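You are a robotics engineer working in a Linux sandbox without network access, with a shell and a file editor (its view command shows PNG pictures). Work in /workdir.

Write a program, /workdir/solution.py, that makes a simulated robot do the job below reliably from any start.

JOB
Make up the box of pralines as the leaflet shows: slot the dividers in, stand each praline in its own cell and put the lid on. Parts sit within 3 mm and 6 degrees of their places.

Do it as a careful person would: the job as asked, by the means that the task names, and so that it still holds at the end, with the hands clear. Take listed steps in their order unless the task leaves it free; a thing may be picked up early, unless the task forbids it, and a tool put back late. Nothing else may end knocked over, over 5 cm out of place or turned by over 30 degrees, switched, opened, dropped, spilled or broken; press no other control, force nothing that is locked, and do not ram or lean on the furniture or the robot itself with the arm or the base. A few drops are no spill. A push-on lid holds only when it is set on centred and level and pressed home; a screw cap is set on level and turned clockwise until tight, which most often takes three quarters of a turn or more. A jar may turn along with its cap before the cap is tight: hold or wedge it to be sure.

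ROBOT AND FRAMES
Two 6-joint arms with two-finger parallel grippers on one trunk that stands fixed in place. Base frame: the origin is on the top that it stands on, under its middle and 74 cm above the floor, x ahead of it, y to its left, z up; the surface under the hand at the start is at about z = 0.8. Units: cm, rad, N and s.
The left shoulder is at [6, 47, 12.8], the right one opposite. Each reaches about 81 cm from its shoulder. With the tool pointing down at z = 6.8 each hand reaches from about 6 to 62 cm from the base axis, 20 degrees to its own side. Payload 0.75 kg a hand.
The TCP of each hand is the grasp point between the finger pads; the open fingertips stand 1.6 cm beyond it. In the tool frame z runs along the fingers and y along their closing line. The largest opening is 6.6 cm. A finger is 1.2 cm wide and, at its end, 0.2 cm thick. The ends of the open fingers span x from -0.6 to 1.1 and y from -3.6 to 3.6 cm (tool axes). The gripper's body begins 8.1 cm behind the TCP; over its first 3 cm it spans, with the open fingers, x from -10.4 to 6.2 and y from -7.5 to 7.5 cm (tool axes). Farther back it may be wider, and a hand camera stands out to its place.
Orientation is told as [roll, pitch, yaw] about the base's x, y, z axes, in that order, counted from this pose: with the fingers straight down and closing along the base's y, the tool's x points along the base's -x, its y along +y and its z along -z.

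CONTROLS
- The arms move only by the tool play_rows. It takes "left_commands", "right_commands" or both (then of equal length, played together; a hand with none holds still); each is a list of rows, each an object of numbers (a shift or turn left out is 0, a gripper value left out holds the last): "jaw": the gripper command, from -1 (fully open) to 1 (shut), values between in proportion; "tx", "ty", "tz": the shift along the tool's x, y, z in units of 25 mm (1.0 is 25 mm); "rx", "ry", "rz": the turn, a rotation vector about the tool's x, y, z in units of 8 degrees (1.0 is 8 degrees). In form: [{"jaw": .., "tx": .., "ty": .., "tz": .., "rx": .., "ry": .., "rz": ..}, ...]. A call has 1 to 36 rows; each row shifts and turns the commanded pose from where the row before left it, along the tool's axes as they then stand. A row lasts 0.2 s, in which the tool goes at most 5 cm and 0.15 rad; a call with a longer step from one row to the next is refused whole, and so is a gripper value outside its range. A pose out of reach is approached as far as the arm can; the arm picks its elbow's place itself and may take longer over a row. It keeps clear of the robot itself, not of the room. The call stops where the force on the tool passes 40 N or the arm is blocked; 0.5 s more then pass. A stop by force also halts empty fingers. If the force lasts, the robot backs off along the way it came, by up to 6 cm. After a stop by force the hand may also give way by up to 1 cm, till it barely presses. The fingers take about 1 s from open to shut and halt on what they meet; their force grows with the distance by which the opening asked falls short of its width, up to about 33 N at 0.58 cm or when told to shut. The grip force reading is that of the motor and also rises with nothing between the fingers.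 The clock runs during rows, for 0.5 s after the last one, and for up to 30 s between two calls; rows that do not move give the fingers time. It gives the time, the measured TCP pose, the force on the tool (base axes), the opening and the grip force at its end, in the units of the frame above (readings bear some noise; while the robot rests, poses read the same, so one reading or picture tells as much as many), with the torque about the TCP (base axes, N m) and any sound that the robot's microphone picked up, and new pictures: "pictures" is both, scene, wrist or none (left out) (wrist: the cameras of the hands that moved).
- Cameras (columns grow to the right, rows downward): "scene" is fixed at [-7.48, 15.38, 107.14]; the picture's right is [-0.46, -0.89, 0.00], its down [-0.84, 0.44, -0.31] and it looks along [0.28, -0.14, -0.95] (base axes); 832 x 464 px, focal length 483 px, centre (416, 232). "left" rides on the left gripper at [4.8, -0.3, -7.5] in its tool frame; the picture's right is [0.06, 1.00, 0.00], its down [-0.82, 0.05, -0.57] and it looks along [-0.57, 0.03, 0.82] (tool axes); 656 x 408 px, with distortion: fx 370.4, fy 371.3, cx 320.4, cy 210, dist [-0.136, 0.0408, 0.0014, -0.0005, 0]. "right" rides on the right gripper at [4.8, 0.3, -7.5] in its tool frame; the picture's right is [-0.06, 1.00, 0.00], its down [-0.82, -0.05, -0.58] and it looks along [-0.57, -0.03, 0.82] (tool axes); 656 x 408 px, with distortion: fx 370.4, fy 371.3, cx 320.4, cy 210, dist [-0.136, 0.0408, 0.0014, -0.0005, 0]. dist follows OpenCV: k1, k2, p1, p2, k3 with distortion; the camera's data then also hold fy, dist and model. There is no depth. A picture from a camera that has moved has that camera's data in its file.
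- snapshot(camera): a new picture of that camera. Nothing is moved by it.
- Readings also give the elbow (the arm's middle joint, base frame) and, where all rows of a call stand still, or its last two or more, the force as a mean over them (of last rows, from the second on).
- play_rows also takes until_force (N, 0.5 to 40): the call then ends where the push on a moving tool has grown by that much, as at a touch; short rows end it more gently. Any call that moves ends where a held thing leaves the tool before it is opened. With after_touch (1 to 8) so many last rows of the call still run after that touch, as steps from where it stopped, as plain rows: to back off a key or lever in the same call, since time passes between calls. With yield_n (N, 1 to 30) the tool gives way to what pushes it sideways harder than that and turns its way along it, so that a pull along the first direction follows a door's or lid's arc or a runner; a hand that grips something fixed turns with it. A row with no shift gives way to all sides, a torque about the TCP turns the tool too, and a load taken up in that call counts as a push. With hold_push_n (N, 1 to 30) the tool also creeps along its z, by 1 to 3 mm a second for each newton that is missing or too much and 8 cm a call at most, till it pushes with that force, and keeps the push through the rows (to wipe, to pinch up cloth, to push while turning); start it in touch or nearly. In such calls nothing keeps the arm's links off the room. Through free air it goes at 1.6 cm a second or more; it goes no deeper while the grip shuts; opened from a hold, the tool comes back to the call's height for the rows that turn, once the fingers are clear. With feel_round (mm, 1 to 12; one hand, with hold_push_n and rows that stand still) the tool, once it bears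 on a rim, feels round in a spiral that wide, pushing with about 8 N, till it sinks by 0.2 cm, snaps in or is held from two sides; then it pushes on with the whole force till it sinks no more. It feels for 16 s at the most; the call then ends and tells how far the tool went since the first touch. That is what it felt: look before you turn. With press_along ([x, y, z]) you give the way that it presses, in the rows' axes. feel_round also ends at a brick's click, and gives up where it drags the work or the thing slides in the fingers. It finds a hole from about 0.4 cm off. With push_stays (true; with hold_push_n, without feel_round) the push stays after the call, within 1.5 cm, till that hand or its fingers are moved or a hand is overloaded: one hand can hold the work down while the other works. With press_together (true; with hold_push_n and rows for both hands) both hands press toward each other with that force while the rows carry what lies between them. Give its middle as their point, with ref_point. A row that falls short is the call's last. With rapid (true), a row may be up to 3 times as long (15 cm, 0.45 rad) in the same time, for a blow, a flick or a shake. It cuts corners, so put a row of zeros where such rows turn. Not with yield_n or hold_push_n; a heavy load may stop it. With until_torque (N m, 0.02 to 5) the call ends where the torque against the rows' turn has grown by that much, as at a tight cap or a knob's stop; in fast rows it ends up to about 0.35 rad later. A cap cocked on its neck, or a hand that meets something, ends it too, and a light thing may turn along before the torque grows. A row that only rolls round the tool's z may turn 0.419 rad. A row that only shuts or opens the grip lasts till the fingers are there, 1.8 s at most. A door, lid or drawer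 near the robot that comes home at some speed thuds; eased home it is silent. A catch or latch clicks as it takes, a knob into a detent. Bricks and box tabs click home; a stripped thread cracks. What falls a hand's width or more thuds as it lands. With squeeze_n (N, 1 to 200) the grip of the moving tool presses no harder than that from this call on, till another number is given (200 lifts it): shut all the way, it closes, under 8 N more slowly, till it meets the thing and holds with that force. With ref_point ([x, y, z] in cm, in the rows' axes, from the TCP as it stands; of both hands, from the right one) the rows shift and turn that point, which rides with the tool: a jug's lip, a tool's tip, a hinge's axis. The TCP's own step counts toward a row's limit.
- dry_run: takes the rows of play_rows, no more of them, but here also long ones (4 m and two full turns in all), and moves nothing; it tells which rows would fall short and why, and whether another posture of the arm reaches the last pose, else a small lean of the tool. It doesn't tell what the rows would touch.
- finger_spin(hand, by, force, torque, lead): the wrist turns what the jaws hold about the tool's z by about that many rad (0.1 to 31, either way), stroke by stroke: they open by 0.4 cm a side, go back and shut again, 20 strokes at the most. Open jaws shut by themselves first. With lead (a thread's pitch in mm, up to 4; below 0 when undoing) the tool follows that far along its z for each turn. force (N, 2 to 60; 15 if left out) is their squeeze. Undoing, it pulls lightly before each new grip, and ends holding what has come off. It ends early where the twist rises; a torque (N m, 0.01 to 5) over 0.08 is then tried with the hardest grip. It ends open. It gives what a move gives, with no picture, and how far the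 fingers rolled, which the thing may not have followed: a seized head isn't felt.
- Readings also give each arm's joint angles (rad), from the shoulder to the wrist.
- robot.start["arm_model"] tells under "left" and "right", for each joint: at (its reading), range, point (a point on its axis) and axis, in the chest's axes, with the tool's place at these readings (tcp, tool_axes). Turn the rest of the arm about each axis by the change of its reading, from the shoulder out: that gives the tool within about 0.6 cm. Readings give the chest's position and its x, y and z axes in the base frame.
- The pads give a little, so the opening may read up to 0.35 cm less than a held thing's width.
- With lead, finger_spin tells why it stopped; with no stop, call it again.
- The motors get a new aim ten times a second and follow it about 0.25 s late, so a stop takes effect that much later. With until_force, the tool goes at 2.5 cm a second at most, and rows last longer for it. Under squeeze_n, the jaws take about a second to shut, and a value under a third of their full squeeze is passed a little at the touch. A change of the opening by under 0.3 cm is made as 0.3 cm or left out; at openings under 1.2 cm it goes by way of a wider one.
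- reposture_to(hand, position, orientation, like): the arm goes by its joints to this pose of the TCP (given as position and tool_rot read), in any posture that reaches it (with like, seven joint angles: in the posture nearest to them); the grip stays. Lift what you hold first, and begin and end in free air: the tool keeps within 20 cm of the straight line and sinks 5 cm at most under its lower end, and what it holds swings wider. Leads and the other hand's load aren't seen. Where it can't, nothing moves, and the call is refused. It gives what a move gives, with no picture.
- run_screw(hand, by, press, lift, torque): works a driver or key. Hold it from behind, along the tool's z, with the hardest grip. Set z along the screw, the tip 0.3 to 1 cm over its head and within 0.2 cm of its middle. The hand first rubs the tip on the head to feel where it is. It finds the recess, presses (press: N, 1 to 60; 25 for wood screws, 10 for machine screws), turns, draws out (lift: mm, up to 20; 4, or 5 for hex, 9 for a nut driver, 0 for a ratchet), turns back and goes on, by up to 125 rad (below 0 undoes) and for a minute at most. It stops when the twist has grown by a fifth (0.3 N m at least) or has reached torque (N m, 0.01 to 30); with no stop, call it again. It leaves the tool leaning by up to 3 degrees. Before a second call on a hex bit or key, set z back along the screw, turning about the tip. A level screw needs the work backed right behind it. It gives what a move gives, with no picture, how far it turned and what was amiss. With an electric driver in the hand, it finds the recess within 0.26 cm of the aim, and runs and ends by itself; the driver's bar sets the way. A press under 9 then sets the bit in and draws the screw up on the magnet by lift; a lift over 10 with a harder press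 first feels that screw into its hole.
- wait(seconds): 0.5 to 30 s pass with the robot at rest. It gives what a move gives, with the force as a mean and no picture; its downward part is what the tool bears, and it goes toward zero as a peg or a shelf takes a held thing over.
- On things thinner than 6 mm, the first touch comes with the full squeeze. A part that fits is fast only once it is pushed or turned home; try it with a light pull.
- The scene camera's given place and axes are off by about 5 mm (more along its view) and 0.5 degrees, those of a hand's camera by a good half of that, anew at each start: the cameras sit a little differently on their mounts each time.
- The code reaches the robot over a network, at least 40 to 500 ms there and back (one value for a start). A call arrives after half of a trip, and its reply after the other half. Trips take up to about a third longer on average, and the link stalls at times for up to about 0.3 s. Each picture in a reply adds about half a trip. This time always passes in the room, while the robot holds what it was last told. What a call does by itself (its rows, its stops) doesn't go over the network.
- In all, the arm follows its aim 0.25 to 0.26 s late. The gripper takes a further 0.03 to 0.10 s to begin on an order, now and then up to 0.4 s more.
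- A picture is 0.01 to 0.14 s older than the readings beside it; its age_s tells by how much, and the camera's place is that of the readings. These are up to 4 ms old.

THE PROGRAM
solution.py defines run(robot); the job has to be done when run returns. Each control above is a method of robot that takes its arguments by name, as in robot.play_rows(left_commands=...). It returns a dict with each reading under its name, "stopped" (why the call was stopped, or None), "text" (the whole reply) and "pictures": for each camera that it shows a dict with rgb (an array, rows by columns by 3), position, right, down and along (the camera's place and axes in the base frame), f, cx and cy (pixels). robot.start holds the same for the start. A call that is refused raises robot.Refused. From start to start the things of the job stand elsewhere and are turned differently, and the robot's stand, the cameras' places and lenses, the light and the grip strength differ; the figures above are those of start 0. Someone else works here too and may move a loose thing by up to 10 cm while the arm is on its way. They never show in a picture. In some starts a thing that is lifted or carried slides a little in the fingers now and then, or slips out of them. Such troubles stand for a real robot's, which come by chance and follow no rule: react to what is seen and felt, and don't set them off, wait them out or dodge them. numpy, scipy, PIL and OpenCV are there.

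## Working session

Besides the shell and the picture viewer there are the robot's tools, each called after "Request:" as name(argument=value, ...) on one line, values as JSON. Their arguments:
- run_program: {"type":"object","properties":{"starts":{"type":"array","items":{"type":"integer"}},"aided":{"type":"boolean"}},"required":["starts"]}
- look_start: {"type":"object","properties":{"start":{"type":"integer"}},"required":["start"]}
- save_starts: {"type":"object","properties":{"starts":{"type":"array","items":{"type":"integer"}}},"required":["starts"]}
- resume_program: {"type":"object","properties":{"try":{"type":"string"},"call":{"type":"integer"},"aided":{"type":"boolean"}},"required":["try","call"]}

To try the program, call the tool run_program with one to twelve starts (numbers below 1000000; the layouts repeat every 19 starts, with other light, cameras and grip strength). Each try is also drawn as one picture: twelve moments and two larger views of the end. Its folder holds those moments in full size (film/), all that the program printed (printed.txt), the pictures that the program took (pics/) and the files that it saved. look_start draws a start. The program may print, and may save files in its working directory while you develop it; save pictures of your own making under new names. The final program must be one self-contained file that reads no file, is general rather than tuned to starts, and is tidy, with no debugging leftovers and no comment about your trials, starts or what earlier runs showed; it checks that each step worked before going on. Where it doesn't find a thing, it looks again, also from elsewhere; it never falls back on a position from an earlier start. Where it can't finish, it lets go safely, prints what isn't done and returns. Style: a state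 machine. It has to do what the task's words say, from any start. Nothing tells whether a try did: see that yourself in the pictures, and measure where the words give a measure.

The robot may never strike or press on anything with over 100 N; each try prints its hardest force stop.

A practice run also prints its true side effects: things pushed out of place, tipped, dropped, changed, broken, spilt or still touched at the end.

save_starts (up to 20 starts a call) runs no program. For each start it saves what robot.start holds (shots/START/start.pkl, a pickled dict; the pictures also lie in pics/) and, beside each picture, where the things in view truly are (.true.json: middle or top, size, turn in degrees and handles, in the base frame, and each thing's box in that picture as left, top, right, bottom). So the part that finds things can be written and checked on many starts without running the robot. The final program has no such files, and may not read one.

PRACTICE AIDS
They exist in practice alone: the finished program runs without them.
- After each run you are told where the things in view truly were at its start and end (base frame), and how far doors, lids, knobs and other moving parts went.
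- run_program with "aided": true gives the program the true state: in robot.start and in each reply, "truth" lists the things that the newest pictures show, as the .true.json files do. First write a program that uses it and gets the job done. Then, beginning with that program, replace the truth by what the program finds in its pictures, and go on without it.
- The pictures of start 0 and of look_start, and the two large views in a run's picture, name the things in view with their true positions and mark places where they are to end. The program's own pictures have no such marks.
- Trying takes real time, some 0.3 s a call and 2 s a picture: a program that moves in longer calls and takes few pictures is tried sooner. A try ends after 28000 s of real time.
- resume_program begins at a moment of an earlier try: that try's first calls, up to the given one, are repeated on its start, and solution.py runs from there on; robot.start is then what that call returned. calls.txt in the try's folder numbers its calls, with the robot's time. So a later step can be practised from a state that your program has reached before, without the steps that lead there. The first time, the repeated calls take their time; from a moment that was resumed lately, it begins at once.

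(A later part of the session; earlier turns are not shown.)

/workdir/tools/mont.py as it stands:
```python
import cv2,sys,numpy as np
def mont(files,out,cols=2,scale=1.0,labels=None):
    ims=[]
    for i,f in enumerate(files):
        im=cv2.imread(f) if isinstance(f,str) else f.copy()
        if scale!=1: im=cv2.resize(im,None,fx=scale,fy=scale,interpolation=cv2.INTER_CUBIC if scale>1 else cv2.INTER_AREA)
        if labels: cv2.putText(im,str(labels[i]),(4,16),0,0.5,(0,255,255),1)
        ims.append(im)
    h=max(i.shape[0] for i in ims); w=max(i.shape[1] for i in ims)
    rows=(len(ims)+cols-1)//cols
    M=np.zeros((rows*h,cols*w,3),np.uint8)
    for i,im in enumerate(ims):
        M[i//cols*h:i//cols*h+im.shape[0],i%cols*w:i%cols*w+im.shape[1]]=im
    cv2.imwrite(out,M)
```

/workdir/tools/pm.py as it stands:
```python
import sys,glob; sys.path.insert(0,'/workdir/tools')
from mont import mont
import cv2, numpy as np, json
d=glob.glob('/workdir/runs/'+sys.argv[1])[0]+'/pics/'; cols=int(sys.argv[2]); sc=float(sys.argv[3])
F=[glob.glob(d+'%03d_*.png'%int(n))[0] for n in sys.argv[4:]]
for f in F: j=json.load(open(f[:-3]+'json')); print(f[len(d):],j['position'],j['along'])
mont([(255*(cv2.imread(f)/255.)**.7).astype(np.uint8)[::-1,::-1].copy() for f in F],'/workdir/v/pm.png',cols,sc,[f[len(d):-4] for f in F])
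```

View /workdir/v/pm.png

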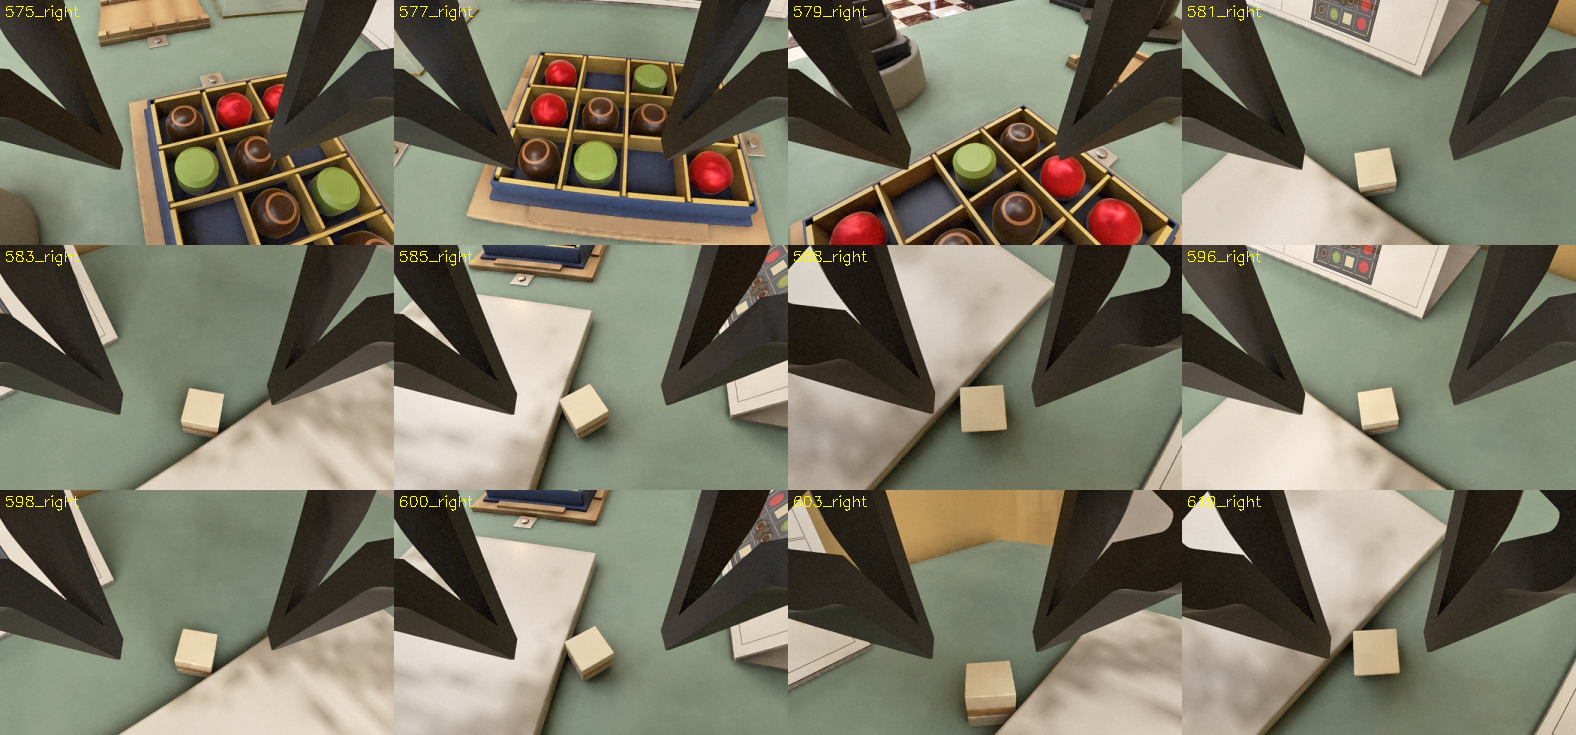

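```bash
cd /workdir && sed -n 544,570p runs/064_start190001/calls.txt; cat > solution.py <<'E'
def run(robot):
    s = robot.start
    print({k: s[k] for k in s if k.startswith("right") or k in ("stopped", "clock")})
    robot.snapshot(camera="right")
    robot.snapshot(camera="scene")
E
cat src/70_planning.py; cat src/60_room.py
```

```text
544 1247.7 s play_rows
545 1247.8 s snapshot
546 1250.6 s play_rows
547 1253.4 s play_rows
548 1259.1 s play_rows
549 1260.0 s play_rows
550 1262.6 s play_rows
551 1264.0 s play_rows
552 1271.6 s play_rows
553 1271.8 s snapshot
554 1276.1 s play_rows
555 1276.2 s snapshot
556 1283.0 s play_rows
557 1283.3 s snapshot
558 1286.7 s play_rows
559 1294.2 s play_rows
560 1294.3 s snapshot
561 1296.5 s play_rows
562 1302.2 s play_rows
563 1303.2 s play_rows
564 1305.8 s play_rows
565 1307.0 s play_rows
566 1314.9 s play_rows
567 1316.2 s play_rows
568 1316.3 s snapshot
569 1320.7 s play_rows
570 1320.8 s snapshot
# ---------------------------------------------------------------- planning

LEANS = np.radians(np.arange(-18, 28, 9))
TIPPING_LEANS = np.radians(np.arange(-36, 43, 6))
GOOD_TURN = np.radians(65)  # a lying praline that is turned by less and not stood up may roll back
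GRIP_PLAYS = (2.0, 1.2, 0.6, 0.2)  # how much wider than a thing the fingers may come down on it


@dataclass(eq=False)
class Plan:
    """An arm's way to move a thing: the tool's pose in the thing's frame, and the pose in which the thing is to end."""
    cost: float
    arm: Arm
    grip: np.ndarray
    opening: float
    goal: np.ndarray
    cell: tuple = None


def cheapest(options):
    return min(options, key=lambda option: option[0], default=(np.inf, None, None))


class Planner:
    """Plans the next move of a thing: to a seat if it can, else upright or nearer by way of the table."""

    def __init__(self, room, arms, thing, others=(), detour_cost=0):
        self.room, self.arms, self.thing, self.others, self.detour_cost = room, arms, thing, others, detour_cost
        self.standing = thing.kind is LID or tilt_of(thing.pose) < UPRIGHT
        self.astray = thing.kind is not LID and room.at_box(thing.place)

    def strain(self, arm, tool):
        """How awkward a pose is for an arm; infinite where it cannot work."""
        if not (arm.chain.reaches(shift(z=3) @ tool) and arm.chain.reaches(tool) and self.room.is_clear(tool)):
            return np.inf
        cramped = max(0, 3.5 - arm.chain.slack(tool)) + max(0, 4 - arm.chain.trunk_gap(tool))
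        cramped += max(0, 4 - arm.chain.foot_gap(tool)) ** 3
        bent = np.sum((arm.chain.to_polar(tool)[3:] / [0.3, 0.3, 1.6]) ** 2)
        return bent + 0.7 * cramped + 2 * self.room.mishaps_near(tool)

    def crowding(self, tool, opening):
        return 30 * max(0, 0.7 - self.room.finger_room(tool, opening, self.others)) ** 2

    def tool_on(self, place, yaw, lean):
        """The tool with its fingertips on the thing if its middle is at a place."""
        kind = self.thing.kind
        if self.standing:
            return tool_at(place + (kind.grip_height - kind.body.height / 2) * UP, yaw, lean) @ invert(TIPS)
        return tool_at(place, yaw, lean) @ shift(z=0.4) @ invert(TIPS)

    def fitted(self, tool):
        """How the fingers best fit round the thing, as cost, tool pose and opening; in the box they may stay high."""
        width, options = self.thing.kind.body.width(self.thing.pose, tool[:3, 1]), []
        for play in GRIP_PLAYS if self.astray and self.thing.kind in ROUND else GRIP_PLAYS[:-1]:
            rise = self.room.least_rise(shift(z=-0.1) @ tool, width + play) if self.astray else 0
            raised = shift(z=rise) @ tool
            cost = self.crowding(raised, width + play) + 1.2 * (2 - play) ** 2 + 150 * rise ** 2
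            options.append((cost, raised, width + play))
        return cheapest(options)

    def grips(self, arm, lean):
        """The best grip at a lean for each way in which the thing then tilts: cost, tool pose, opening and tilt."""
        pose, found = self.thing.pose, {}
        step = np.pi / 12 if self.thing.kind in ROUND else np.pi / 2
        for yaw in bearing(pose[:3, 0] if self.standing else pose[:3, 2]) + np.arange(0, 2 * np.pi, step):
            tool = self.tool_on(self.thing.place, yaw, lean)
            strain = self.strain(arm, tool)
            if np.isfinite(strain):
                ahead, aside, upward = pose[:3, 2] @ turn(z=yaw)[:3, :3]
                tilt = 0 if self.standing else np.arctan2(ahead, upward) if abs(aside) < 0.3 else np.nan
                cost, tool, opening = self.fitted(tool)
                cost += strain + (0 if self.standing else 150 if self.astray else 3) * abs(aside)
                found.setdefault(str(np.sign(tilt)), []).append((cost, tool, opening, tilt))
        return [cheapest(options) for options in found.values()]

    def onto_seat(self, arm, tool, seats):
        """The best way to take the thing from a grip to one of some seats, as cost, its pose there and the cell."""
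        kind, grip, options = self.thing.kind, invert(self.thing.pose) @ tool, []
        facing = turn(z=np.pi / 2 - bearing(tool[:3, 1])) @ self.thing.pose if kind in ROUND else np.eye(4)
        facing[:3, 3] = 0
        eighths = range(0, 8, 4 if kind is LID else 1 if kind in ROUND else 2)
        for (cell, seat), eighth in product(seats.items(), eighths):
            goal = seat @ turn(z=eighth * np.pi / 4) @ facing
            far_side = 6 - arm.side * np.clip(seat[1, 3] - self.room.box[1, 3], -6, 6)
            cost = self.strain(arm, shift(z=0.5) @ goal @ grip) + 0.3 * (eighth % 2 == 0) + 0.08 * far_side
            options.append((cost, goal, cell))
        return cheapest(options)

    def resting_places(self, arm, seats):
        """The few free places on the table from which the thing is best taken on, each with a cost."""
        def stretch(other, places):
            return np.maximum(np.linalg.norm((places - other.chain.shoulder)[..., :2], axis=-1) - 52, 0) ** 2 / 25

        places, room = self.room.free_places([*self.others, self.thing] if self.standing else self.others)
        costs = 0.03 * np.linalg.norm(places - self.thing.place, axis=1)
        if self.standing:
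            ends = np.array([seat[:3, 3] for seat in seats.values()])
            costs += 1.5 * np.maximum(4.5 - room, 0) + 0.2 * np.maximum(17 - places[:, 0], 0) + stretch(arm, places)
            costs += np.min([stretch(other, places) + stretch(other, ends).min() for other in self.arms], 0)
        else:
            radii = np.linalg.norm((places - arm.chain.shoulder)[:, :2], axis=1)
            costs += 0.7 * np.maximum(11 - room, 0) + (radii - 37) ** 2 / 30
        chosen = []
        for _ in range(10):
            chosen.append((costs.min(), places[costs.argmin()]))
            costs = np.where(np.linalg.norm(places - chosen[-1][1], axis=1) < 3.5, np.inf, costs)
        return chosen

    def onto_table(self, arm, lean, places):
        """The best way to end with a lean at one of some places, with room for a further turn: cost, place, yaw."""
        options = []
        for (cost, place), yaw in product(places, np.arange(0, 2 * np.pi, np.pi / 6)):
            if cost < cheapest(options)[0]:
                tool = self.tool_on(place + 1.3 * UP, yaw, lean)
                cost += self.strain(arm, tool)
                for roll in (-1.5, 1.5) if tilt_of(self.thing.pose) > 1.4 and np.isfinite(cost) else ():
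                    rolled = place + 1.3 * UP + roll * turn(z=yaw)[:3, 0]
                    again = self.tool_on(rolled, yaw, lean - np.copysign(GOOD_TURN, lean))
                    cost += min(15, self.strain(arm, again)) / 2
                options.append((cost + self.crowding(tool, 3.9) if np.isfinite(cost) else cost, place, yaw))
        return cheapest(options)

    def work_left(self, goal):
        """The cost of the tilt that the thing still has at a goal."""
        tilt = 0 if self.standing else tilt_of(goal)
        return 30 * tilt + 20 * (tilt > 0.45 and tilt_of(self.thing.pose) - tilt < GOOD_TURN - 0.02)

    def plans(self, arm, seats):
        thing, places, ends = self.thing, None, {}
        cornered = thing.kind is not LID and distance(thing.place, arm.chain.shoulder) < 16
        for lean in LEANS if self.standing and not cornered else TIPPING_LEANS:
            for cost, tool, opening, tilt in self.grips(arm, lean):
                grip = invert(thing.pose) @ tool
                if self.standing and not self.astray and not cornered:
                    more, goal, cell = self.onto_seat(arm, tool, seats)
                    yield Plan(cost + more, arm, grip, opening, goal, cell)
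                    if more < 3 or thing.kind is LID:
                        continue
                places = places or self.resting_places(arm, seats)
                for end in [lean] if self.standing or np.isnan(tilt) else TIPPING_LEANS:
                    if end not in ends:
                        ends[end] = self.onto_table(arm, end, places)
                    more, place, yaw = ends[end]
                    if np.isfinite(more):
                        goal = tool_at((0, 0, 0), yaw, end) @ invert(grip)
                        goal[:3, 3] = place + thing.kind.body.rest_height(goal) * UP
                        yield Plan(cost + more + self.detour_cost + self.work_left(goal), arm, grip, opening, goal)

    def pinches(self, arm, across, opening):
        """Grips on the thing where it stands that close along a bearing."""
        for side, lean in product((-1, 1), LEANS):
            tool = self.tool_on(self.thing.place, across + side * np.pi / 2, lean)
            yield Plan(self.strain(arm, tool), arm, invert(self.thing.pose) @ tool, opening, self.thing.pose)


def best_plan(plans):
    return min((plan for plan in plans if np.isfinite(plan.cost)), key=lambda plan: plan.cost, default=None)
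# ---------------------------------------------------------------- keeping clear

HAND_BODY = np.array([*product(np.linspace(-10.4, 6.2, 6), np.linspace(-7.5, 7.5, 5), (-8.1, -11.1)),
                      *product((-5, 0, 5), (-5, 0, 5), (-15, -19, -23)),
                      *product((-2.9, 1.8), (-6.5, 0, 6.5), (-5.5,)), (6.5, 0, -6.0)])
HAND = np.r_[HAND_BODY, [(0, y, z) for y in (-2, 2) for z in (-2.5, 1.5)]]
FINGER_END = np.array([(x, y, 1.55 - back) for back in (0, 0.15, 0.3, 0.5, 0.75, 1, 1.5, 2.2, 3)
                       for x in (-0.38 - 0.3 * back, 0.22, 0.8 + 0.19 * back) for y in (0, 0.2 + 0.44 * back)])
TIPS = shift(0.22, 0, 1.55)  # the middle of the fingertips in the tool's frame
LEAFLET_LEAN, LEAFLET_WIDTH = np.radians(33), 41
POSTS = np.array([(0, 0, TRUNK_RADIUS), (6, 47, 6.5), (6, -47, 6.5)])  # x, y and radius of trunk and arms' feet


def finger_points(opening):
    """Points that the ends of both fingers pass as they close on a praline, in the tool's frame."""
    halves = np.arange(opening / 2, 0.7, -0.17)
    return np.concatenate([(FINGER_END + [0, half, 0]) * [1, side, 1] for half in halves for side in (1, -1)])


def gap_between_hands(one, other):
    return np.linalg.norm(apply(one, HAND)[:, None] - apply(other, HAND), axis=2).min()


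def gaps_to_posts(points):
    return (np.linalg.norm(points[:, None, :2] - POSTS[:, :2], axis=2) - POSTS[:, 2]).min(1)


def on_map(chart, places):
    return sample(chart, ((np.asarray(places)[..., :2] - MAP[0, 0, :2]) / MAP_STEP)[..., ::-1])


def distances_to(mask):
    return MAP_STEP * cv2.distanceTransform((~mask).astype(np.uint8), cv2.DIST_L2, 5)


def distinct(things):
    """The things without those that lie where an earlier one does."""
    kept = []
    for thing in things:
        if all(distance(thing.place, other.place) > 2.2 for other in kept):
            kept.append(thing)
    return kept


def surest(things):
    return distinct(sorted(things, key=lambda thing: -thing.merit))


class Room:
    """The table as seen in a set of pictures: where it is bare, and where the slab, the leaflet and the wall are."""

    def __init__(self, pictures, box):
        self.box, self.bow = box, None
        self.mishaps = []  # the poses that a tool has failed to get to, or to take a thing in
        views = [(picture.arm, *picture.from_above(0.7)) for picture in pictures]
        bare, known = np.zeros((2, *MAP.shape[:2]), bool)
        for arm, rgb, seen in views:
            same_camera = np.concatenate([np.log(own[mask] + 4) for owner, own, mask in views if owner is arm])
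            usual = min(np.median(same_camera @ [1, -1, 0]), -0.06)
            logs = cv2.GaussianBlur(np.log(rgb + 4), (0, 0), 0.8)
            redness, yellowness = logs @ [1, -1, 0], logs @ [0, 1, -1]
            bare |= seen & (redness < usual + 0.05) & (yellowness < 0.5) & (yellowness > 0)
            known |= seen
        bulky = cv2.morphologyEx((known & ~bare).astype(np.uint8), cv2.MORPH_OPEN, np.ones((17, 17), np.uint8)) > 0
        self.gaps = distances_to(bulky) - distances_to(~bulky)
        self.elbow_room = distances_to(bulky | ~known)
        self.far_end = MAP[bare.sum(1) > 60, 0, 0].max()
        self.leaflet = self.find_leaflet()
        self.debug = bare, known, bulky  #D

    def find_leaflet(self):
        """The pose of the middle of the leaflet's foot, from the strip of table that it covers behind the box."""
        probes = lattice((2, 1), (LEAFLET_WIDTH / 2 + 2, 1), (0, 1)) + [0.5, 0.5, 0]
        weights = np.where((probes[:, 0] > 0) & (np.abs(probes[:, 1]) < LEAFLET_WIDTH / 2), 1, -1)
        places = lattice((10, 0.7), (16, 1), (0.28, 0.04)) + [24, 0, 0]
        trials = np.array([self.box @ on_table(*place) for place in places])
        covered = on_map(self.gaps, probes @ trials[:, :3, :3].swapaxes(1, 2) + trials[:, None, :3, 3]) < 0
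        return trials[(covered @ weights).argmax()]

    def is_open(self, place):
        """Whether a loose thing may stand at a place, rather than it being part of the leaflet or of the wall."""
        x, y, _ = apply(invert(self.leaflet), place)
        return (x < -0.5 or abs(y) > LEAFLET_WIDTH / 2 + 1) and place[0] < self.far_end

    def at_box(self, place):
        """Whether a place is over the box or its holder."""
        return (np.abs(apply(invert(self.box), place))[:2] < (9.2, 11.2)).all()

    def is_free(self, points, margin):
        """Whether points keep off the leaflet, the wall and the robot's posts."""
        x, y, z = apply(invert(self.leaflet), points).T
        in_front = z * np.sin(LEAFLET_LEAN) - x * np.cos(LEAFLET_LEAN)
        by_leaflet = (in_front < margin) & (np.abs(y) < LEAFLET_WIDTH / 2 + margin) & (z < 26)
        return not by_leaflet.any() and min(gaps_to_posts(points).min(), self.far_end - points[:, 0].max()) > margin

    def is_clear(self, tool, margin=1.3):
        """Whether a hand keeps clear of the table, of bulky things and of all that stands up from it."""
        body = apply(tool, HAND_BODY)
        too_low = body[:, 2] < margin + RIM * (on_map(self.gaps, body) < 2.5)
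        return not too_low.any() and self.is_free(np.r_[body, apply(tool, [(0, -4, 1.6), (0, 4, 1.6)])], margin)

    def mishaps_near(self, tool):
        return sum(np.exp(-np.sum((difference(tool, pose) / np.repeat([2, 0.4], 3)) ** 2)) for pose in self.mishaps)

    def make_way(self, tool, load):
        """A pose on a hand's way, raised over the lid and drawn inward until the hand and its load are clear."""
        if self.bow is not None and distance(tool[:3, 3], self.bow) < 14:
            tool = shift(z=max(0, 11 - tool[2, 3])) @ tool
        for _ in range(20):
            if self.is_clear(tool, 1.0) and (not len(load) or self.is_free(apply(tool, load), 3.0)):
                break
            tool = shift(0.6 * np.sign(self.box[0, 3] - tool[0, 3]), 0, 0.2) @ tool
        return tool

    def finger_room(self, tool, opening, others=()):
        """The least gap between the open hand and the table, the slab, the box and other pralines."""
        points = apply(tool, finger_points(opening))
        x, y, z = apply(invert(self.box), points).T
        to_walls = np.minimum(np.abs(wrap(x - PITCH / 2, PITCH)), np.abs(wrap(y, PITCH))) - 0.11
        gap = np.min([points[:, 2], np.maximum(on_map(self.gaps, points), points[:, 2] - SLAB),
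                      np.max([to_walls, z - RIM, np.abs(x) - 6.6, np.abs(y) - 8.6], 0)])
        for part, radius in ((points, 1.6), (apply(tool, HAND_BODY), 3.0)) if others else ():
            gap = min(gap, np.linalg.norm(part[:, None] - [other.place for other in others], axis=2).min() - radius)
        return gap

    def least_rise(self, tool, opening):
        """How much a tool has to be raised for its fingers to fit."""
        return next((z for z in np.arange(0, 2, 0.05) if self.finger_room(shift(z=z) @ tool, opening) > 0.02), 2)

    def free_places(self, things):
        """Places on the bare table well in front of the robot, and how far each is from the nearest thing."""
        places = MAP[::6, ::6].reshape(-1, 3)
        places = places[(places[:, 0] > 3) & (gaps_to_posts(places) > 14.5)]
        room = on_map(self.elbow_room, places)
        for thing in things:
            radius = 11.5 if thing.kind is LID else 1.5
            room = np.minimum(room, np.linalg.norm((places - thing.place)[:, :2], axis=1) - radius)
        return places[room > 2.7], room[room > 2.7]

    def is_empty(self, cell, pictures):
        """Whether the blue floor of a cell shows in most places that its walls do not hide."""
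        floor, blue = apply(self.box, lattice((1.5, 0.25), (1.5, 0.25), (0, 1)) + [*cell, FLOOR]), [True]
        for picture in pictures:
            pixels = picture.pixels(floor[shows_over_walls(picture, floor)])
            blue += list(sample(picture.rgb @ [-1, 0, 1], pixels[sample(picture.clear, pixels) > 0.5]) > 0)
        return np.mean(blue) > 0.5

    def guesses(self, thing):
        """The places along the ray on which a thing was seen at which it could rest."""
        floors = [0, SLAB, 2.3, 3.2] if self.at_box(thing.place) else [0, SLAB]
        return [thing.on_ray(floor + thing.kind.seat_height - FLOOR) for floor in floors]

    def is_loose(self, blob, picture, seated):
        """Whether a blob may be a loose thing. Pralines at the box count only in pictures that are anchored to it."""
        if blob.kind is LID or not self.at_box(blob.place):
            return self.is_open(blob.place)
        return picture.box is not None and all(
            distance(blob.on_ray(RIM), thing.place) > 1.3 for thing in seated if thing.kind is blob.kind)

    def spot(self, pictures, seated=()):
        """The lid and the pralines, but for those seated in their cells, as they show in pictures; the surest first."""
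        found = []
        for picture in pictures:
            blobs = spot_blobs(picture, PRALINES, 1.9) + spot_blobs(picture, [LID], LID_HEIGHT + 1.15)
            for blob in (blob for blob in blobs if self.is_loose(blob, picture, seated)):
                pose, score = fit_from_afar(picture, blob, self.guesses(blob))
                if blob.merit * score > 5:
                    found.append(Thing(blob.kind, pose, blob.merit * score, blob.ray))
        return surest(found)
```

Request:
resume_program(try="064_start190001", call=548, aided=true)

```text
start 190001: the program ran to its end; ended at 1260 s after 2 calls; force stops 0; side effects: none; picture: runs/065_start190001/film.png
truly, at the start (base frame, cm): long divider middle [10.9, 26.0, 1.7], turned -90.0 degrees; long divider middle [13.7, 26.0, 1.7], turned -90.0 degrees; short divider middle [16.5, 26.0, 1.7], turned -90.0 degrees; short divider middle [19.3, 26.0, 1.7], turned -90.0 degrees; short divider middle [22.1, 26.0, 1.7], turned -90.0 degrees; dark praline middle [36.3, -1.3, 1.2], turned -9.0 degrees; dark praline middle [6.1, -9.8, 1.2], turned 120.0 degrees; dark praline middle [24.8, -22.0, 2.6], turned 162.0 degrees; dark praline middle [35.2, -40.3, 1.2], turned -82.0 degrees; cherry praline middle [17.0, -34.1, 2.7], turned -167.0 degrees; cherry praline middle [39.0, -7.0, 1.3], turned -176.0 degrees; cherry praline middle [9.2, -28.2, 1.3], turned -84.0 degrees; cherry praline middle [33.6, -17.7, 1.3], turned 120.0 degrees; pistachio praline middle [39.1, -23.4, 1.2], turned 131.0 degrees; pistachio praline middle [6.8, -16.7, 1.2], turned 10.0 degrees; layered praline middle [32.8, -26.5, 1.2], turned 45.0 degrees
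truly, at the end (base frame, cm): long divider middle [22.9, -0.1, 2.1], turned -90.0 degrees; long divider middle [18.9, -0.1, 2.1], turned -90.0 degrees; short divider middle [20.9, -4.1, 2.1], turned 0.0 degrees; short divider middle [20.9, -0.1, 2.1], turned 0.0 degrees; short divider middle [20.9, 3.9, 2.1], turned 0.0 degrees; dark praline middle [16.9, 5.9, 2.4], turned 2.0 degrees; dark praline middle [20.9, -2.0, 2.4], turned -151.0 degrees; dark praline middle [25.1, -6.1, 2.4], turned 150.0 degrees; dark praline middle [21.1, 1.9, 2.4], turned -53.0 degrees; cherry praline middle [17.0, -6.1, 2.5], turned -176.0 degrees; cherry praline middle [24.9, 5.9, 2.5], turned -130.0 degrees; cherry praline middle [20.9, -6.2, 2.5], turned 154.0 degrees; cherry praline middle [20.9, 6.0, 2.5], turned 136.0 degrees; pistachio praline middle [25.0, -2.0, 2.4], turned 146.0 degrees; pistachio praline middle [16.8, 1.9, 2.4], turned 136.0 degrees; layered praline middle [32.8, -26.5, 1.2], turned 45.0 degrees
{'stopped': None, 'clock': 1259.1, 'right_position': [31.56, -24.69, 3.01], 'right_tool_rot': [0.052, -0.452, -0.754], 'right_wrist_force': [-4.6, -3.8, 16.0], 'right_mean force': [-4.88, -2.48, 15.94], 'right_torque': [-0.1, 0.4, -0.07], 'right_opening': 4.26, 'right_grip_force': 2.0, 'right_joint angles': [0.979, 0.175, 0.0, 2.142, -0.578, 0.932, 2.096], 'right_elbow': [12.2, -37.79, 41.28], "right joints allow a turn about the tool's z of": [0.873, -5.061]}
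```

```bash
cd /workdir && cat src/40_arm.py | sed -n 95,330p; grep -n "Kind(" src/*.py | cut -c1-200; grep -n "SLAB" src/*.py | cut -c1-200
```

```text
    def from_polar(self, polar):
        radius, angle, height, lean_x, lean_y, twist = polar
        return (on_table(*self.shoulder[:2], angle) @ shift(radius, 0, height) @ turn(lean_x, lean_y)
                @ turn(z=twist) @ POINTING_DOWN)


class Arm:
    """One arm, moved by true poses: its joint errors and the lag from friction are made up for."""

    def __init__(self, robot, name):
        self.robot, self.name = robot, name
        self.side = 1 if name == "left" else -1
        self.chain = Chain(robot.start["arm_model"][name], np.array(robot.start["chest position"]))
        self.joint_errors = np.zeros(6)
        self.read(robot.start)
        self.command = self.joints
        self.ways = np.zeros(6)
        self.mount = to_pose(MOUNTS[name])
        self.room, self.shut = None, False
        self.taken_at = None  # the pose in which what the fingers hold would be back where it was taken

    def read(self, reply):
        self.reading = shift(*reply[f"{self.name}_position"])
        self.reading[:3, :3] = Rotation.from_euler("xyz", reply[f"{self.name}_tool_rot"]).as_matrix()
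        self.reading = self.reading @ POINTING_DOWN
        self.joints = self.chain.solve(self.reading, np.array(reply[f"{self.name}_joint angles"])[MOVING_JOINTS])
        self.opening = reply[f"{self.name}_opening"]
        self.push = reply[f"{self.name}_wrist_force"][2]
        self.grip_force = reply[f"{self.name}_grip_force"]  #D
        self.reply = reply  #D

    @property
    def pose(self):
        return self.chain.pose(self.joints + self.joint_errors)

    def play(self, rows, **options):
        for first in range(0, len(rows), 36):
            try:
                reply = self.robot.play_rows(**{f"{self.name}_commands": rows[first:first + 36]}, **options)
            except self.robot.Refused as refusal:
                self.command = self.joints
                raise Setback(f"a move of the {self.name} arm was refused: {refusal}")
            self.read(reply)
            stop = reply["stopped"] or reply.get(f"{self.name} hand out of reach, approached as far as the arm can")
            if stop:
                if self.room:
                    self.room.mishaps.append(self.chain.pose(self.command + self.joint_errors))
                self.command = self.joints
                if "left the tool" in stop:
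                    self.taken_at = None
                raise Setback(f"the {self.name} arm was stopped: {stop}")

    def joints_for(self, pose):
        """The readings at which the tool is truly at a pose."""
        return self.chain.solve(pose, self.joints + self.joint_errors) - self.joint_errors

    def command_for(self, joints, ways):
        """The command under which the joints, moving in the given ways, come to these angles."""
        load = np.hypot(*(apply(self.chain.pose(joints), self.chain.wrist) - self.chain.shoulder)[:2]) / 42
        return joints - SAG * [0, load, 1, 1, 1, 1] + ways * FRICTION * [1, load, 1, 1, 1, 1]

    def rows_to(self, command):
        """Take up a new command, and give the rows that lead to it from the last one."""
        step = to_vector(invert(self.chain.pose(self.command)) @ self.chain.pose(command)) / ROW_UNITS
        pieces = int(max(np.linalg.norm(step[:3]) / 1.9, np.linalg.norm(step[3:]))) + 1
        self.command = command
        return [dict(zip(("tx", "ty", "tz", "rx", "ry", "rz"), (step / pieces).tolist()))] * pieces

    def follow(self, path, trust=0.7):
        """Go through joint angles, and put a share of what is missed at the end down to drift of the command."""
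        rows, last, ways = [], self.joints, np.zeros(6)
        for joints in path:
            change = joints - last
            moving = np.abs(change) > np.where(change * self.ways < 0, 0.001 + 0.35 * FRICTION, 0.0015)
            self.ways = np.where(moving, np.sign(change), self.ways)
            ways, last = np.where(moving, self.ways, ways), np.where(moving, joints, last)
            rows += self.rows_to(np.where(ways != 0, self.command_for(joints, ways), self.command))
        self.play(rows + [{}])
        if trust:
            LAGS.append((self.name, self.joints.copy(), ways, self.joints - path[-1], len(rows), STATE["tag"]))  #D
            self.command = np.clip(self.command + trust * np.abs(ways) * (self.joints - path[-1]),
                                   self.command_for(self.joints, -1.5), self.command_for(self.joints, 1.5))

    def move(self, *goals, speed=2.5, **options):
        """Go along straight lines through poses, at speed cm a row, easing into the last."""
        path, pose, joints = [], self.pose, self.joints + self.joint_errors
        for goal in goals:
            change = difference(goal, pose)
            count = int(np.ceil(max(np.linalg.norm(change[:3]) / speed, np.linalg.norm(change[3:]) / 0.1, 1)))
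            shares = np.arange(1, count + 1) / count
            if goal is goals[-1]:
                shares = np.r_[shares[:-1], 1 - 0.4 / count, 1 - 0.12 / count, 1]
            for share in shares:
                joints = self.chain.solve(self.within_reach(nudge(pose, share * change)), joints)
                path.append(joints - self.joint_errors)
            pose = goal
        self.follow(path, **options)

    def travel(self, goal, height, speed=3.5, load=()):
        """Swing round the shoulder to a pose, no lower on the way than height.

        load are points of a wide thing in the tool's frame, which is kept level and clear.
        """
        start, end = (self.chain.to_polar(pose) for pose in (self.pose, goal))
        corners = [start.copy(), end.copy()]
        for corner in corners:
            corner[2] = max(corner[2], height)
        count = int(np.ceil(np.abs((corners[1] - corners[0]) / [3, 0.06, 3, 0.08, 0.08, 0.1]).max() * 3.5 / speed))
        poses = [self.off_body(self.chain.from_polar(polar)) for polar in np.linspace(*corners, count + 1)]
        for pose in poses if len(load) else ():
            pose[:3, :3] = (turn(z=bearing(pose[:3, 1]) - bearing(goal[:3, 1])) @ goal)[:3, :3]
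        if self.room:
            poses = [self.room.make_way(pose, load) for pose in poses]
        self.move(*poses[int(start[2] >= height):len(poses) - int(end[2] >= height)], goal, speed=speed * 1.3)

    def approach(self, goal, tolerance=0.07, tries=5, origin=2.3 * UP):
        """Come to a pose from a little way off, again and again, until the tool is close enough to it.

        Every joint runs in over some way, so that it is known on which side its friction leaves it.
        """
        target = self.joints_for(goal)
        straight = self.joints_for(self.within_reach(shift(*origin) @ goal)) - target
        run_up = np.where(straight < 0, -1, 1) * np.maximum(np.abs(straight), 0.008)
        shares = (1, 1, 1, 0.7, 0.45, 0.2, 0) if np.linalg.norm(origin) < 1.5 else (1, 1, 0.7, 0.45, 0.25, 0.1, 0)
        for count in range(tries):
            way_back = [target + share * straight for share in (0.3, 0.6, 1)] if count else []
            self.follow(way_back + [target + share * run_up for share in shares], 1.4 / (2 + count))
            error = difference(goal, self.pose)
            if np.abs(error * [1, 1, 0.4, 4, 4, 8]).max() < tolerance * (1 + 0.15 * count):
                break
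        note("  approach", count + 1, error * np.repeat([10, 57.3], 3))  #D
        self.check_arrival(goal, 0.8)

    def bear_down(self, force):
        """Lower the command bit by bit until the tool pushes down with a force."""
        for _ in range(4):
            if self.push < force:
                lower = self.chain.solve(shift(z=-0.25) @ self.chain.pose(self.command), self.command)
                self.play(self.rows_to(lower) + [{}])

    def check_arrival(self, goal, tolerance):
        if np.linalg.norm(difference(goal, self.pose)[:3]) > tolerance:
            self.command = self.joints
            raise Setback(f"the {self.name} hand did not get to its place")

    def viewpoint(self, target, gap, twist=0.0, lean=0.0):
        """A pose from which the camera looks at a place, twisted and leant from looking outward."""
        pose = tool_at((0, 0, 0), bearing(target - self.chain.shoulder) + twist, lean)
        camera = pose @ self.mount
        return self.within_reach(self.off_body(shift(*(target - camera[:3, 3] - gap * camera[:3, 2])) @ pose), 1.5)

    def within_reach(self, pose, spare=0.4):
        """The pose, drawn level towards the shoulder as far as needed."""
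        inward = unit((self.chain.shoulder - apply(pose, self.chain.wrist)) * [1, 1, 0])
        for _ in range(5):
            pose = shift(*(inward * max(0.0, spare - self.chain.slack(pose)))) @ pose
        return pose

    def off_body(self, pose):
        """The pose, drawn level as far as needed to keep well off the trunk and off the arm's own foot."""
        outward = unit((pose[:3, 3] - self.chain.shoulder) * [1, 1, 0])
        for _ in range(5):
            lack = max(0.0, 2.5 - self.chain.trunk_gap(pose))
            pose = shift(0.7 * lack, 0.7 * lack * self.side) @ pose
            pose = shift(*(outward * max(0.0, 3.5 - self.chain.foot_gap(pose)))) @ pose
        return pose

    def open_to(self, width):
        self.taken_at, self.shut = None, False
        self.play([{"jaw": float(np.clip(1 - 2 * width / WIDEST, -1, 1))}])

    def open_in_air(self, width=WIDEST):
        """Open the fingers, but first draw them up if they are low: in a cell they would wedge and lift the box."""
        if (self.pose @ TIPS)[2, 3] < RIM + 0.7:
            self.let_go()
        if self.shut or self.opening < WIDEST - 0.2 or width < WIDEST:
            self.open_to(width)

    def squeeze(self, force):
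        self.shut = True
        self.play([{"jaw": 1.0}], squeeze_n=force)
        self.taken_at = self.pose

    def let_go(self, play=0.34):
        """Loosen the fingers if they are shut, and draw them straight up and out."""
        if self.shut:
            self.open_to(self.opening + play)
        self.move(shift(z=0.8) @ self.pose, shift(z=3.5) @ self.pose, speed=0.6, trust=0)

    def look(self):
        picture = Picture(self.robot.snapshot(camera=self.name)["pictures"][self.name], self)  #D
        record(picture)  #D
        return picture  #D
        return Picture(self.robot.snapshot(camera=self.name)["pictures"][self.name], self)
src/35_pralines.py:72:DARK = Kind(
src/35_pralines.py:76:CHERRY = Kind(
src/35_pralines.py:80:PISTACHIO = Kind(
src/35_pralines.py:84:LAYERED = Kind(
src/35_pralines.py:100:LID = Kind(
src/35_pralines.py:3:SLAB = 1.4  # the height of the marble slab
src/60_room.py:120:        gap = np.min([points[:, 2], np.maximum(on_map(self.gaps, points), points[:, 2] - SLAB),
src/60_room.py:150:        floors = [0, SLAB, 2.3, 3.2] if self.at_box(thing.place) else [0, SLAB]
```

```bash
cd /workdir && ls runs/065_start190001/pics | tail -n 6; sed -n 1,112p src/35_pralines.py
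```

```text
608_right.json
608_right.png
609_scene.json
609_scene.png
# ---------------------------------------------------------------- pralines

SLAB = 1.4  # the height of the marble slab
UPRIGHT = 0.12  # the largest tilt that counts as standing


class Body:
    """A convex body from a profile of (radius, height, whether that ring shows as a line), its origin half way up.

    lines are further edges that show from above. Steps in tone under faint count for little.
    Red foil mirrors its surroundings at its rim; there its true outline shows as a small step in red.
    """

    def __init__(self, sides, profile, faint, lines=(), foil=False):
        radii, heights, marked = np.array(profile, float).T
        self.radius, self.height, self.faint, self.foil = radii.max(), heights.max(), faint, foil
        angles = 2 * np.pi * (np.arange(sides) + 0.5) / sides
        ring = np.c_[np.cos(angles), np.sin(angles), np.zeros(sides)] / np.cos(np.pi / sides)
        corners = radii[:, None, None] * ring + (heights - self.height / 2)[:, None, None] * UP
        around, upward = np.roll(corners, -1, 1) - corners, np.diff(corners, axis=0)
        walls = unit(np.cross(around[:-1], upward))
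        faces = np.concatenate([np.tile(-UP, (1, sides, 1)), walls, np.tile(UP, (1, sides, 1))])
        edges = [(corners[i, j], around[i, j], faces[i, j], faces[i + 1, j], marked[i])
                 for i, j in np.ndindex(around.shape[:2])]
        edges += [(corners[i, j], upward[i, j], walls[i, j], walls[i, j - 1], 0)
                  for i, j in np.ndindex(upward.shape[:2])]
        edges += [(start, end - start, UP, UP, 1) for start, end in np.array(lines)]
        pieces = []
        for start, along, *rest in edges:
            count = max(1, round(np.linalg.norm(along) / 0.25))
            pieces += [(start + along * (k + 0.5) / count, along / count, *rest) for k in range(count)]
        self.points, self.steps, self.one_face, self.other_face, self.marked = map(np.array, zip(*pieces))
        self.corners = corners.reshape(-1, 3)

    def rest_height(self, pose):
        """How high the middle is over the lowest point."""
        return -(self.corners @ pose[2, :3]).min()

    def width(self, pose, direction):
        return np.ptp(self.corners @ (direction @ pose[:3, :3]))

    def visible(self, poses, eye):
        """For many poses: the indices of the pose and of each piece of edge that shows from a place."""
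        eyes = np.einsum("nij,ni->nj", poses[:, :3, :3], eye - poses[:, :3, 3])
        one, other = (eyes @ face.T > (face * self.points).sum(1) for face in (self.one_face, self.other_face))
        return np.nonzero((one != other) | (one & (self.marked > 0)))


@dataclass(eq=False)
class Kind:
    """A kind of loose thing. It stands out by contrast or more in the blend mix of log red, green and blue,
    and colours bounds its log ratios of red to green and of green to blue."""
    name: str
    body: Body
    grip_height: float
    mix: tuple
    contrast: float
    colours: tuple
    least_merit: float = 3.0
    squeeze: float = 2.5

    @property
    def seat_height(self):
        """How high its middle is when it is in its place."""
        return FLOOR + self.body.height / 2 + LID_HEIGHT * (self is LID)

    def has_colour(self, logs):
        ratios, (low, high) = -np.diff(logs, axis=-1), np.transpose(self.colours)
        return ((ratios > low) & (ratios < high)).all(-1)


DARK = Kind(
    "dark praline",
    Body(32, [(1.39, 0, 1), (1.38, 1.25, 0), (1.18, 1.79, 0), (0.92, 2.09, 1), (0.73, 2.18, 1), (0.46, 2.27, 0)], 0.3),
    grip_height=1.05, mix=(1, -1.7, 0), contrast=0.3, colours=((0.08, 0.95), (-0.25, 0.7)))
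CHERRY = Kind(
    "cherry praline",
    Body(32, [(1.0, 0, 1), (1.4, 0.51, 0), (1.4, 1.58, 0), (0.99, 2.2, 0), (0.33, 2.49, 0)], 0.7, foil=True),
    grip_height=1.1, mix=(1, -1, 0), contrast=0.6, colours=((1.1, 4), (-0.6, 0.4)), least_merit=1.8)
PISTACHIO = Kind(
    "pistachio praline",
    Body(32, [(1.17, 0, 1), (1.38, 0.27, 0), (1.38, 1.96, 1), (1.09, 2.25, 1)], 0.2),
    grip_height=1.4, mix=(-1, 2, -1), contrast=0.2, colours=((-0.4, 0), (0.5, 1.6)))
LAYERED = Kind(
    "layered praline",
    Body(4, [(1.17, 0, 1), (1.17, 0.85, 1), (1.17, 1.43, 1), (1.17, 2.28, 1)], 0.25),
    grip_height=1.3, mix=(0.3, 1, -1.02), contrast=0.05, colours=((0, 0.3), (0.13, 0.52)))
PRALINES = [DARK, CHERRY, PISTACHIO, LAYERED]  # in the leaflet's order
ROUND = PRALINES[:3]
PATTERN = {(PITCH * (1 - row), PITCH * (1.5 - column)): kind
           for row, kinds in enumerate([(CHERRY, LAYERED, PISTACHIO, DARK),
                                        (CHERRY, DARK, DARK, CHERRY),
                                        (DARK, PISTACHIO, LAYERED, CHERRY)]) for column, kind in enumerate(kinds)}

ON_TOP = (0, 0)  # the cell of the lid
LID_HEIGHT = 3.15
LID_OUTLINE = np.concatenate([lattice((9.3, 3.1), (7.3, 3.65), (0, 1)) - z * UP for z in (1.1, 1.1 + LID_HEIGHT)])
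RIBBON = [[(2.2 * end, side, -1.135), (9 * end, side, -1.135)] for end in (1, -1) for side in (0.39, -0.39)]
RIBBON += [[(9 * end, -0.39, -1.135), (9 * end, 0.39, -1.135)] for end in (1, -1)]
LID = Kind(
    "lid",
    Body(24, [(1.08, 0, 0), (1.52, 0.72, 0), (1.58, 1.3, 0), (1.43, 1.75, 0), (1.02, 2.27, 0)], 0.5, RIBBON),
    grip_height=0.55, mix=(0.5, 0.5, -1), contrast=0.25, colours=((0.05, 0.7), (0.55, 2)), least_merit=4.0, squeeze=9.0)


@dataclass(eq=False)
class Thing:
    """A praline, or the lid by its bow, with the pose of its middle and how sure the sighting is."""
    kind: Kind
    pose: np.ndarray
    merit: float = 0.0
    ray: tuple = (0, 0, -1)
```

```bash
cd /workdir && python tools/pm.py 065_start190001 1 1.6 608
```

```text
608_right.png [25.99, -19.66, 7.74] [0.6451, -0.5901, -0.4854]
```

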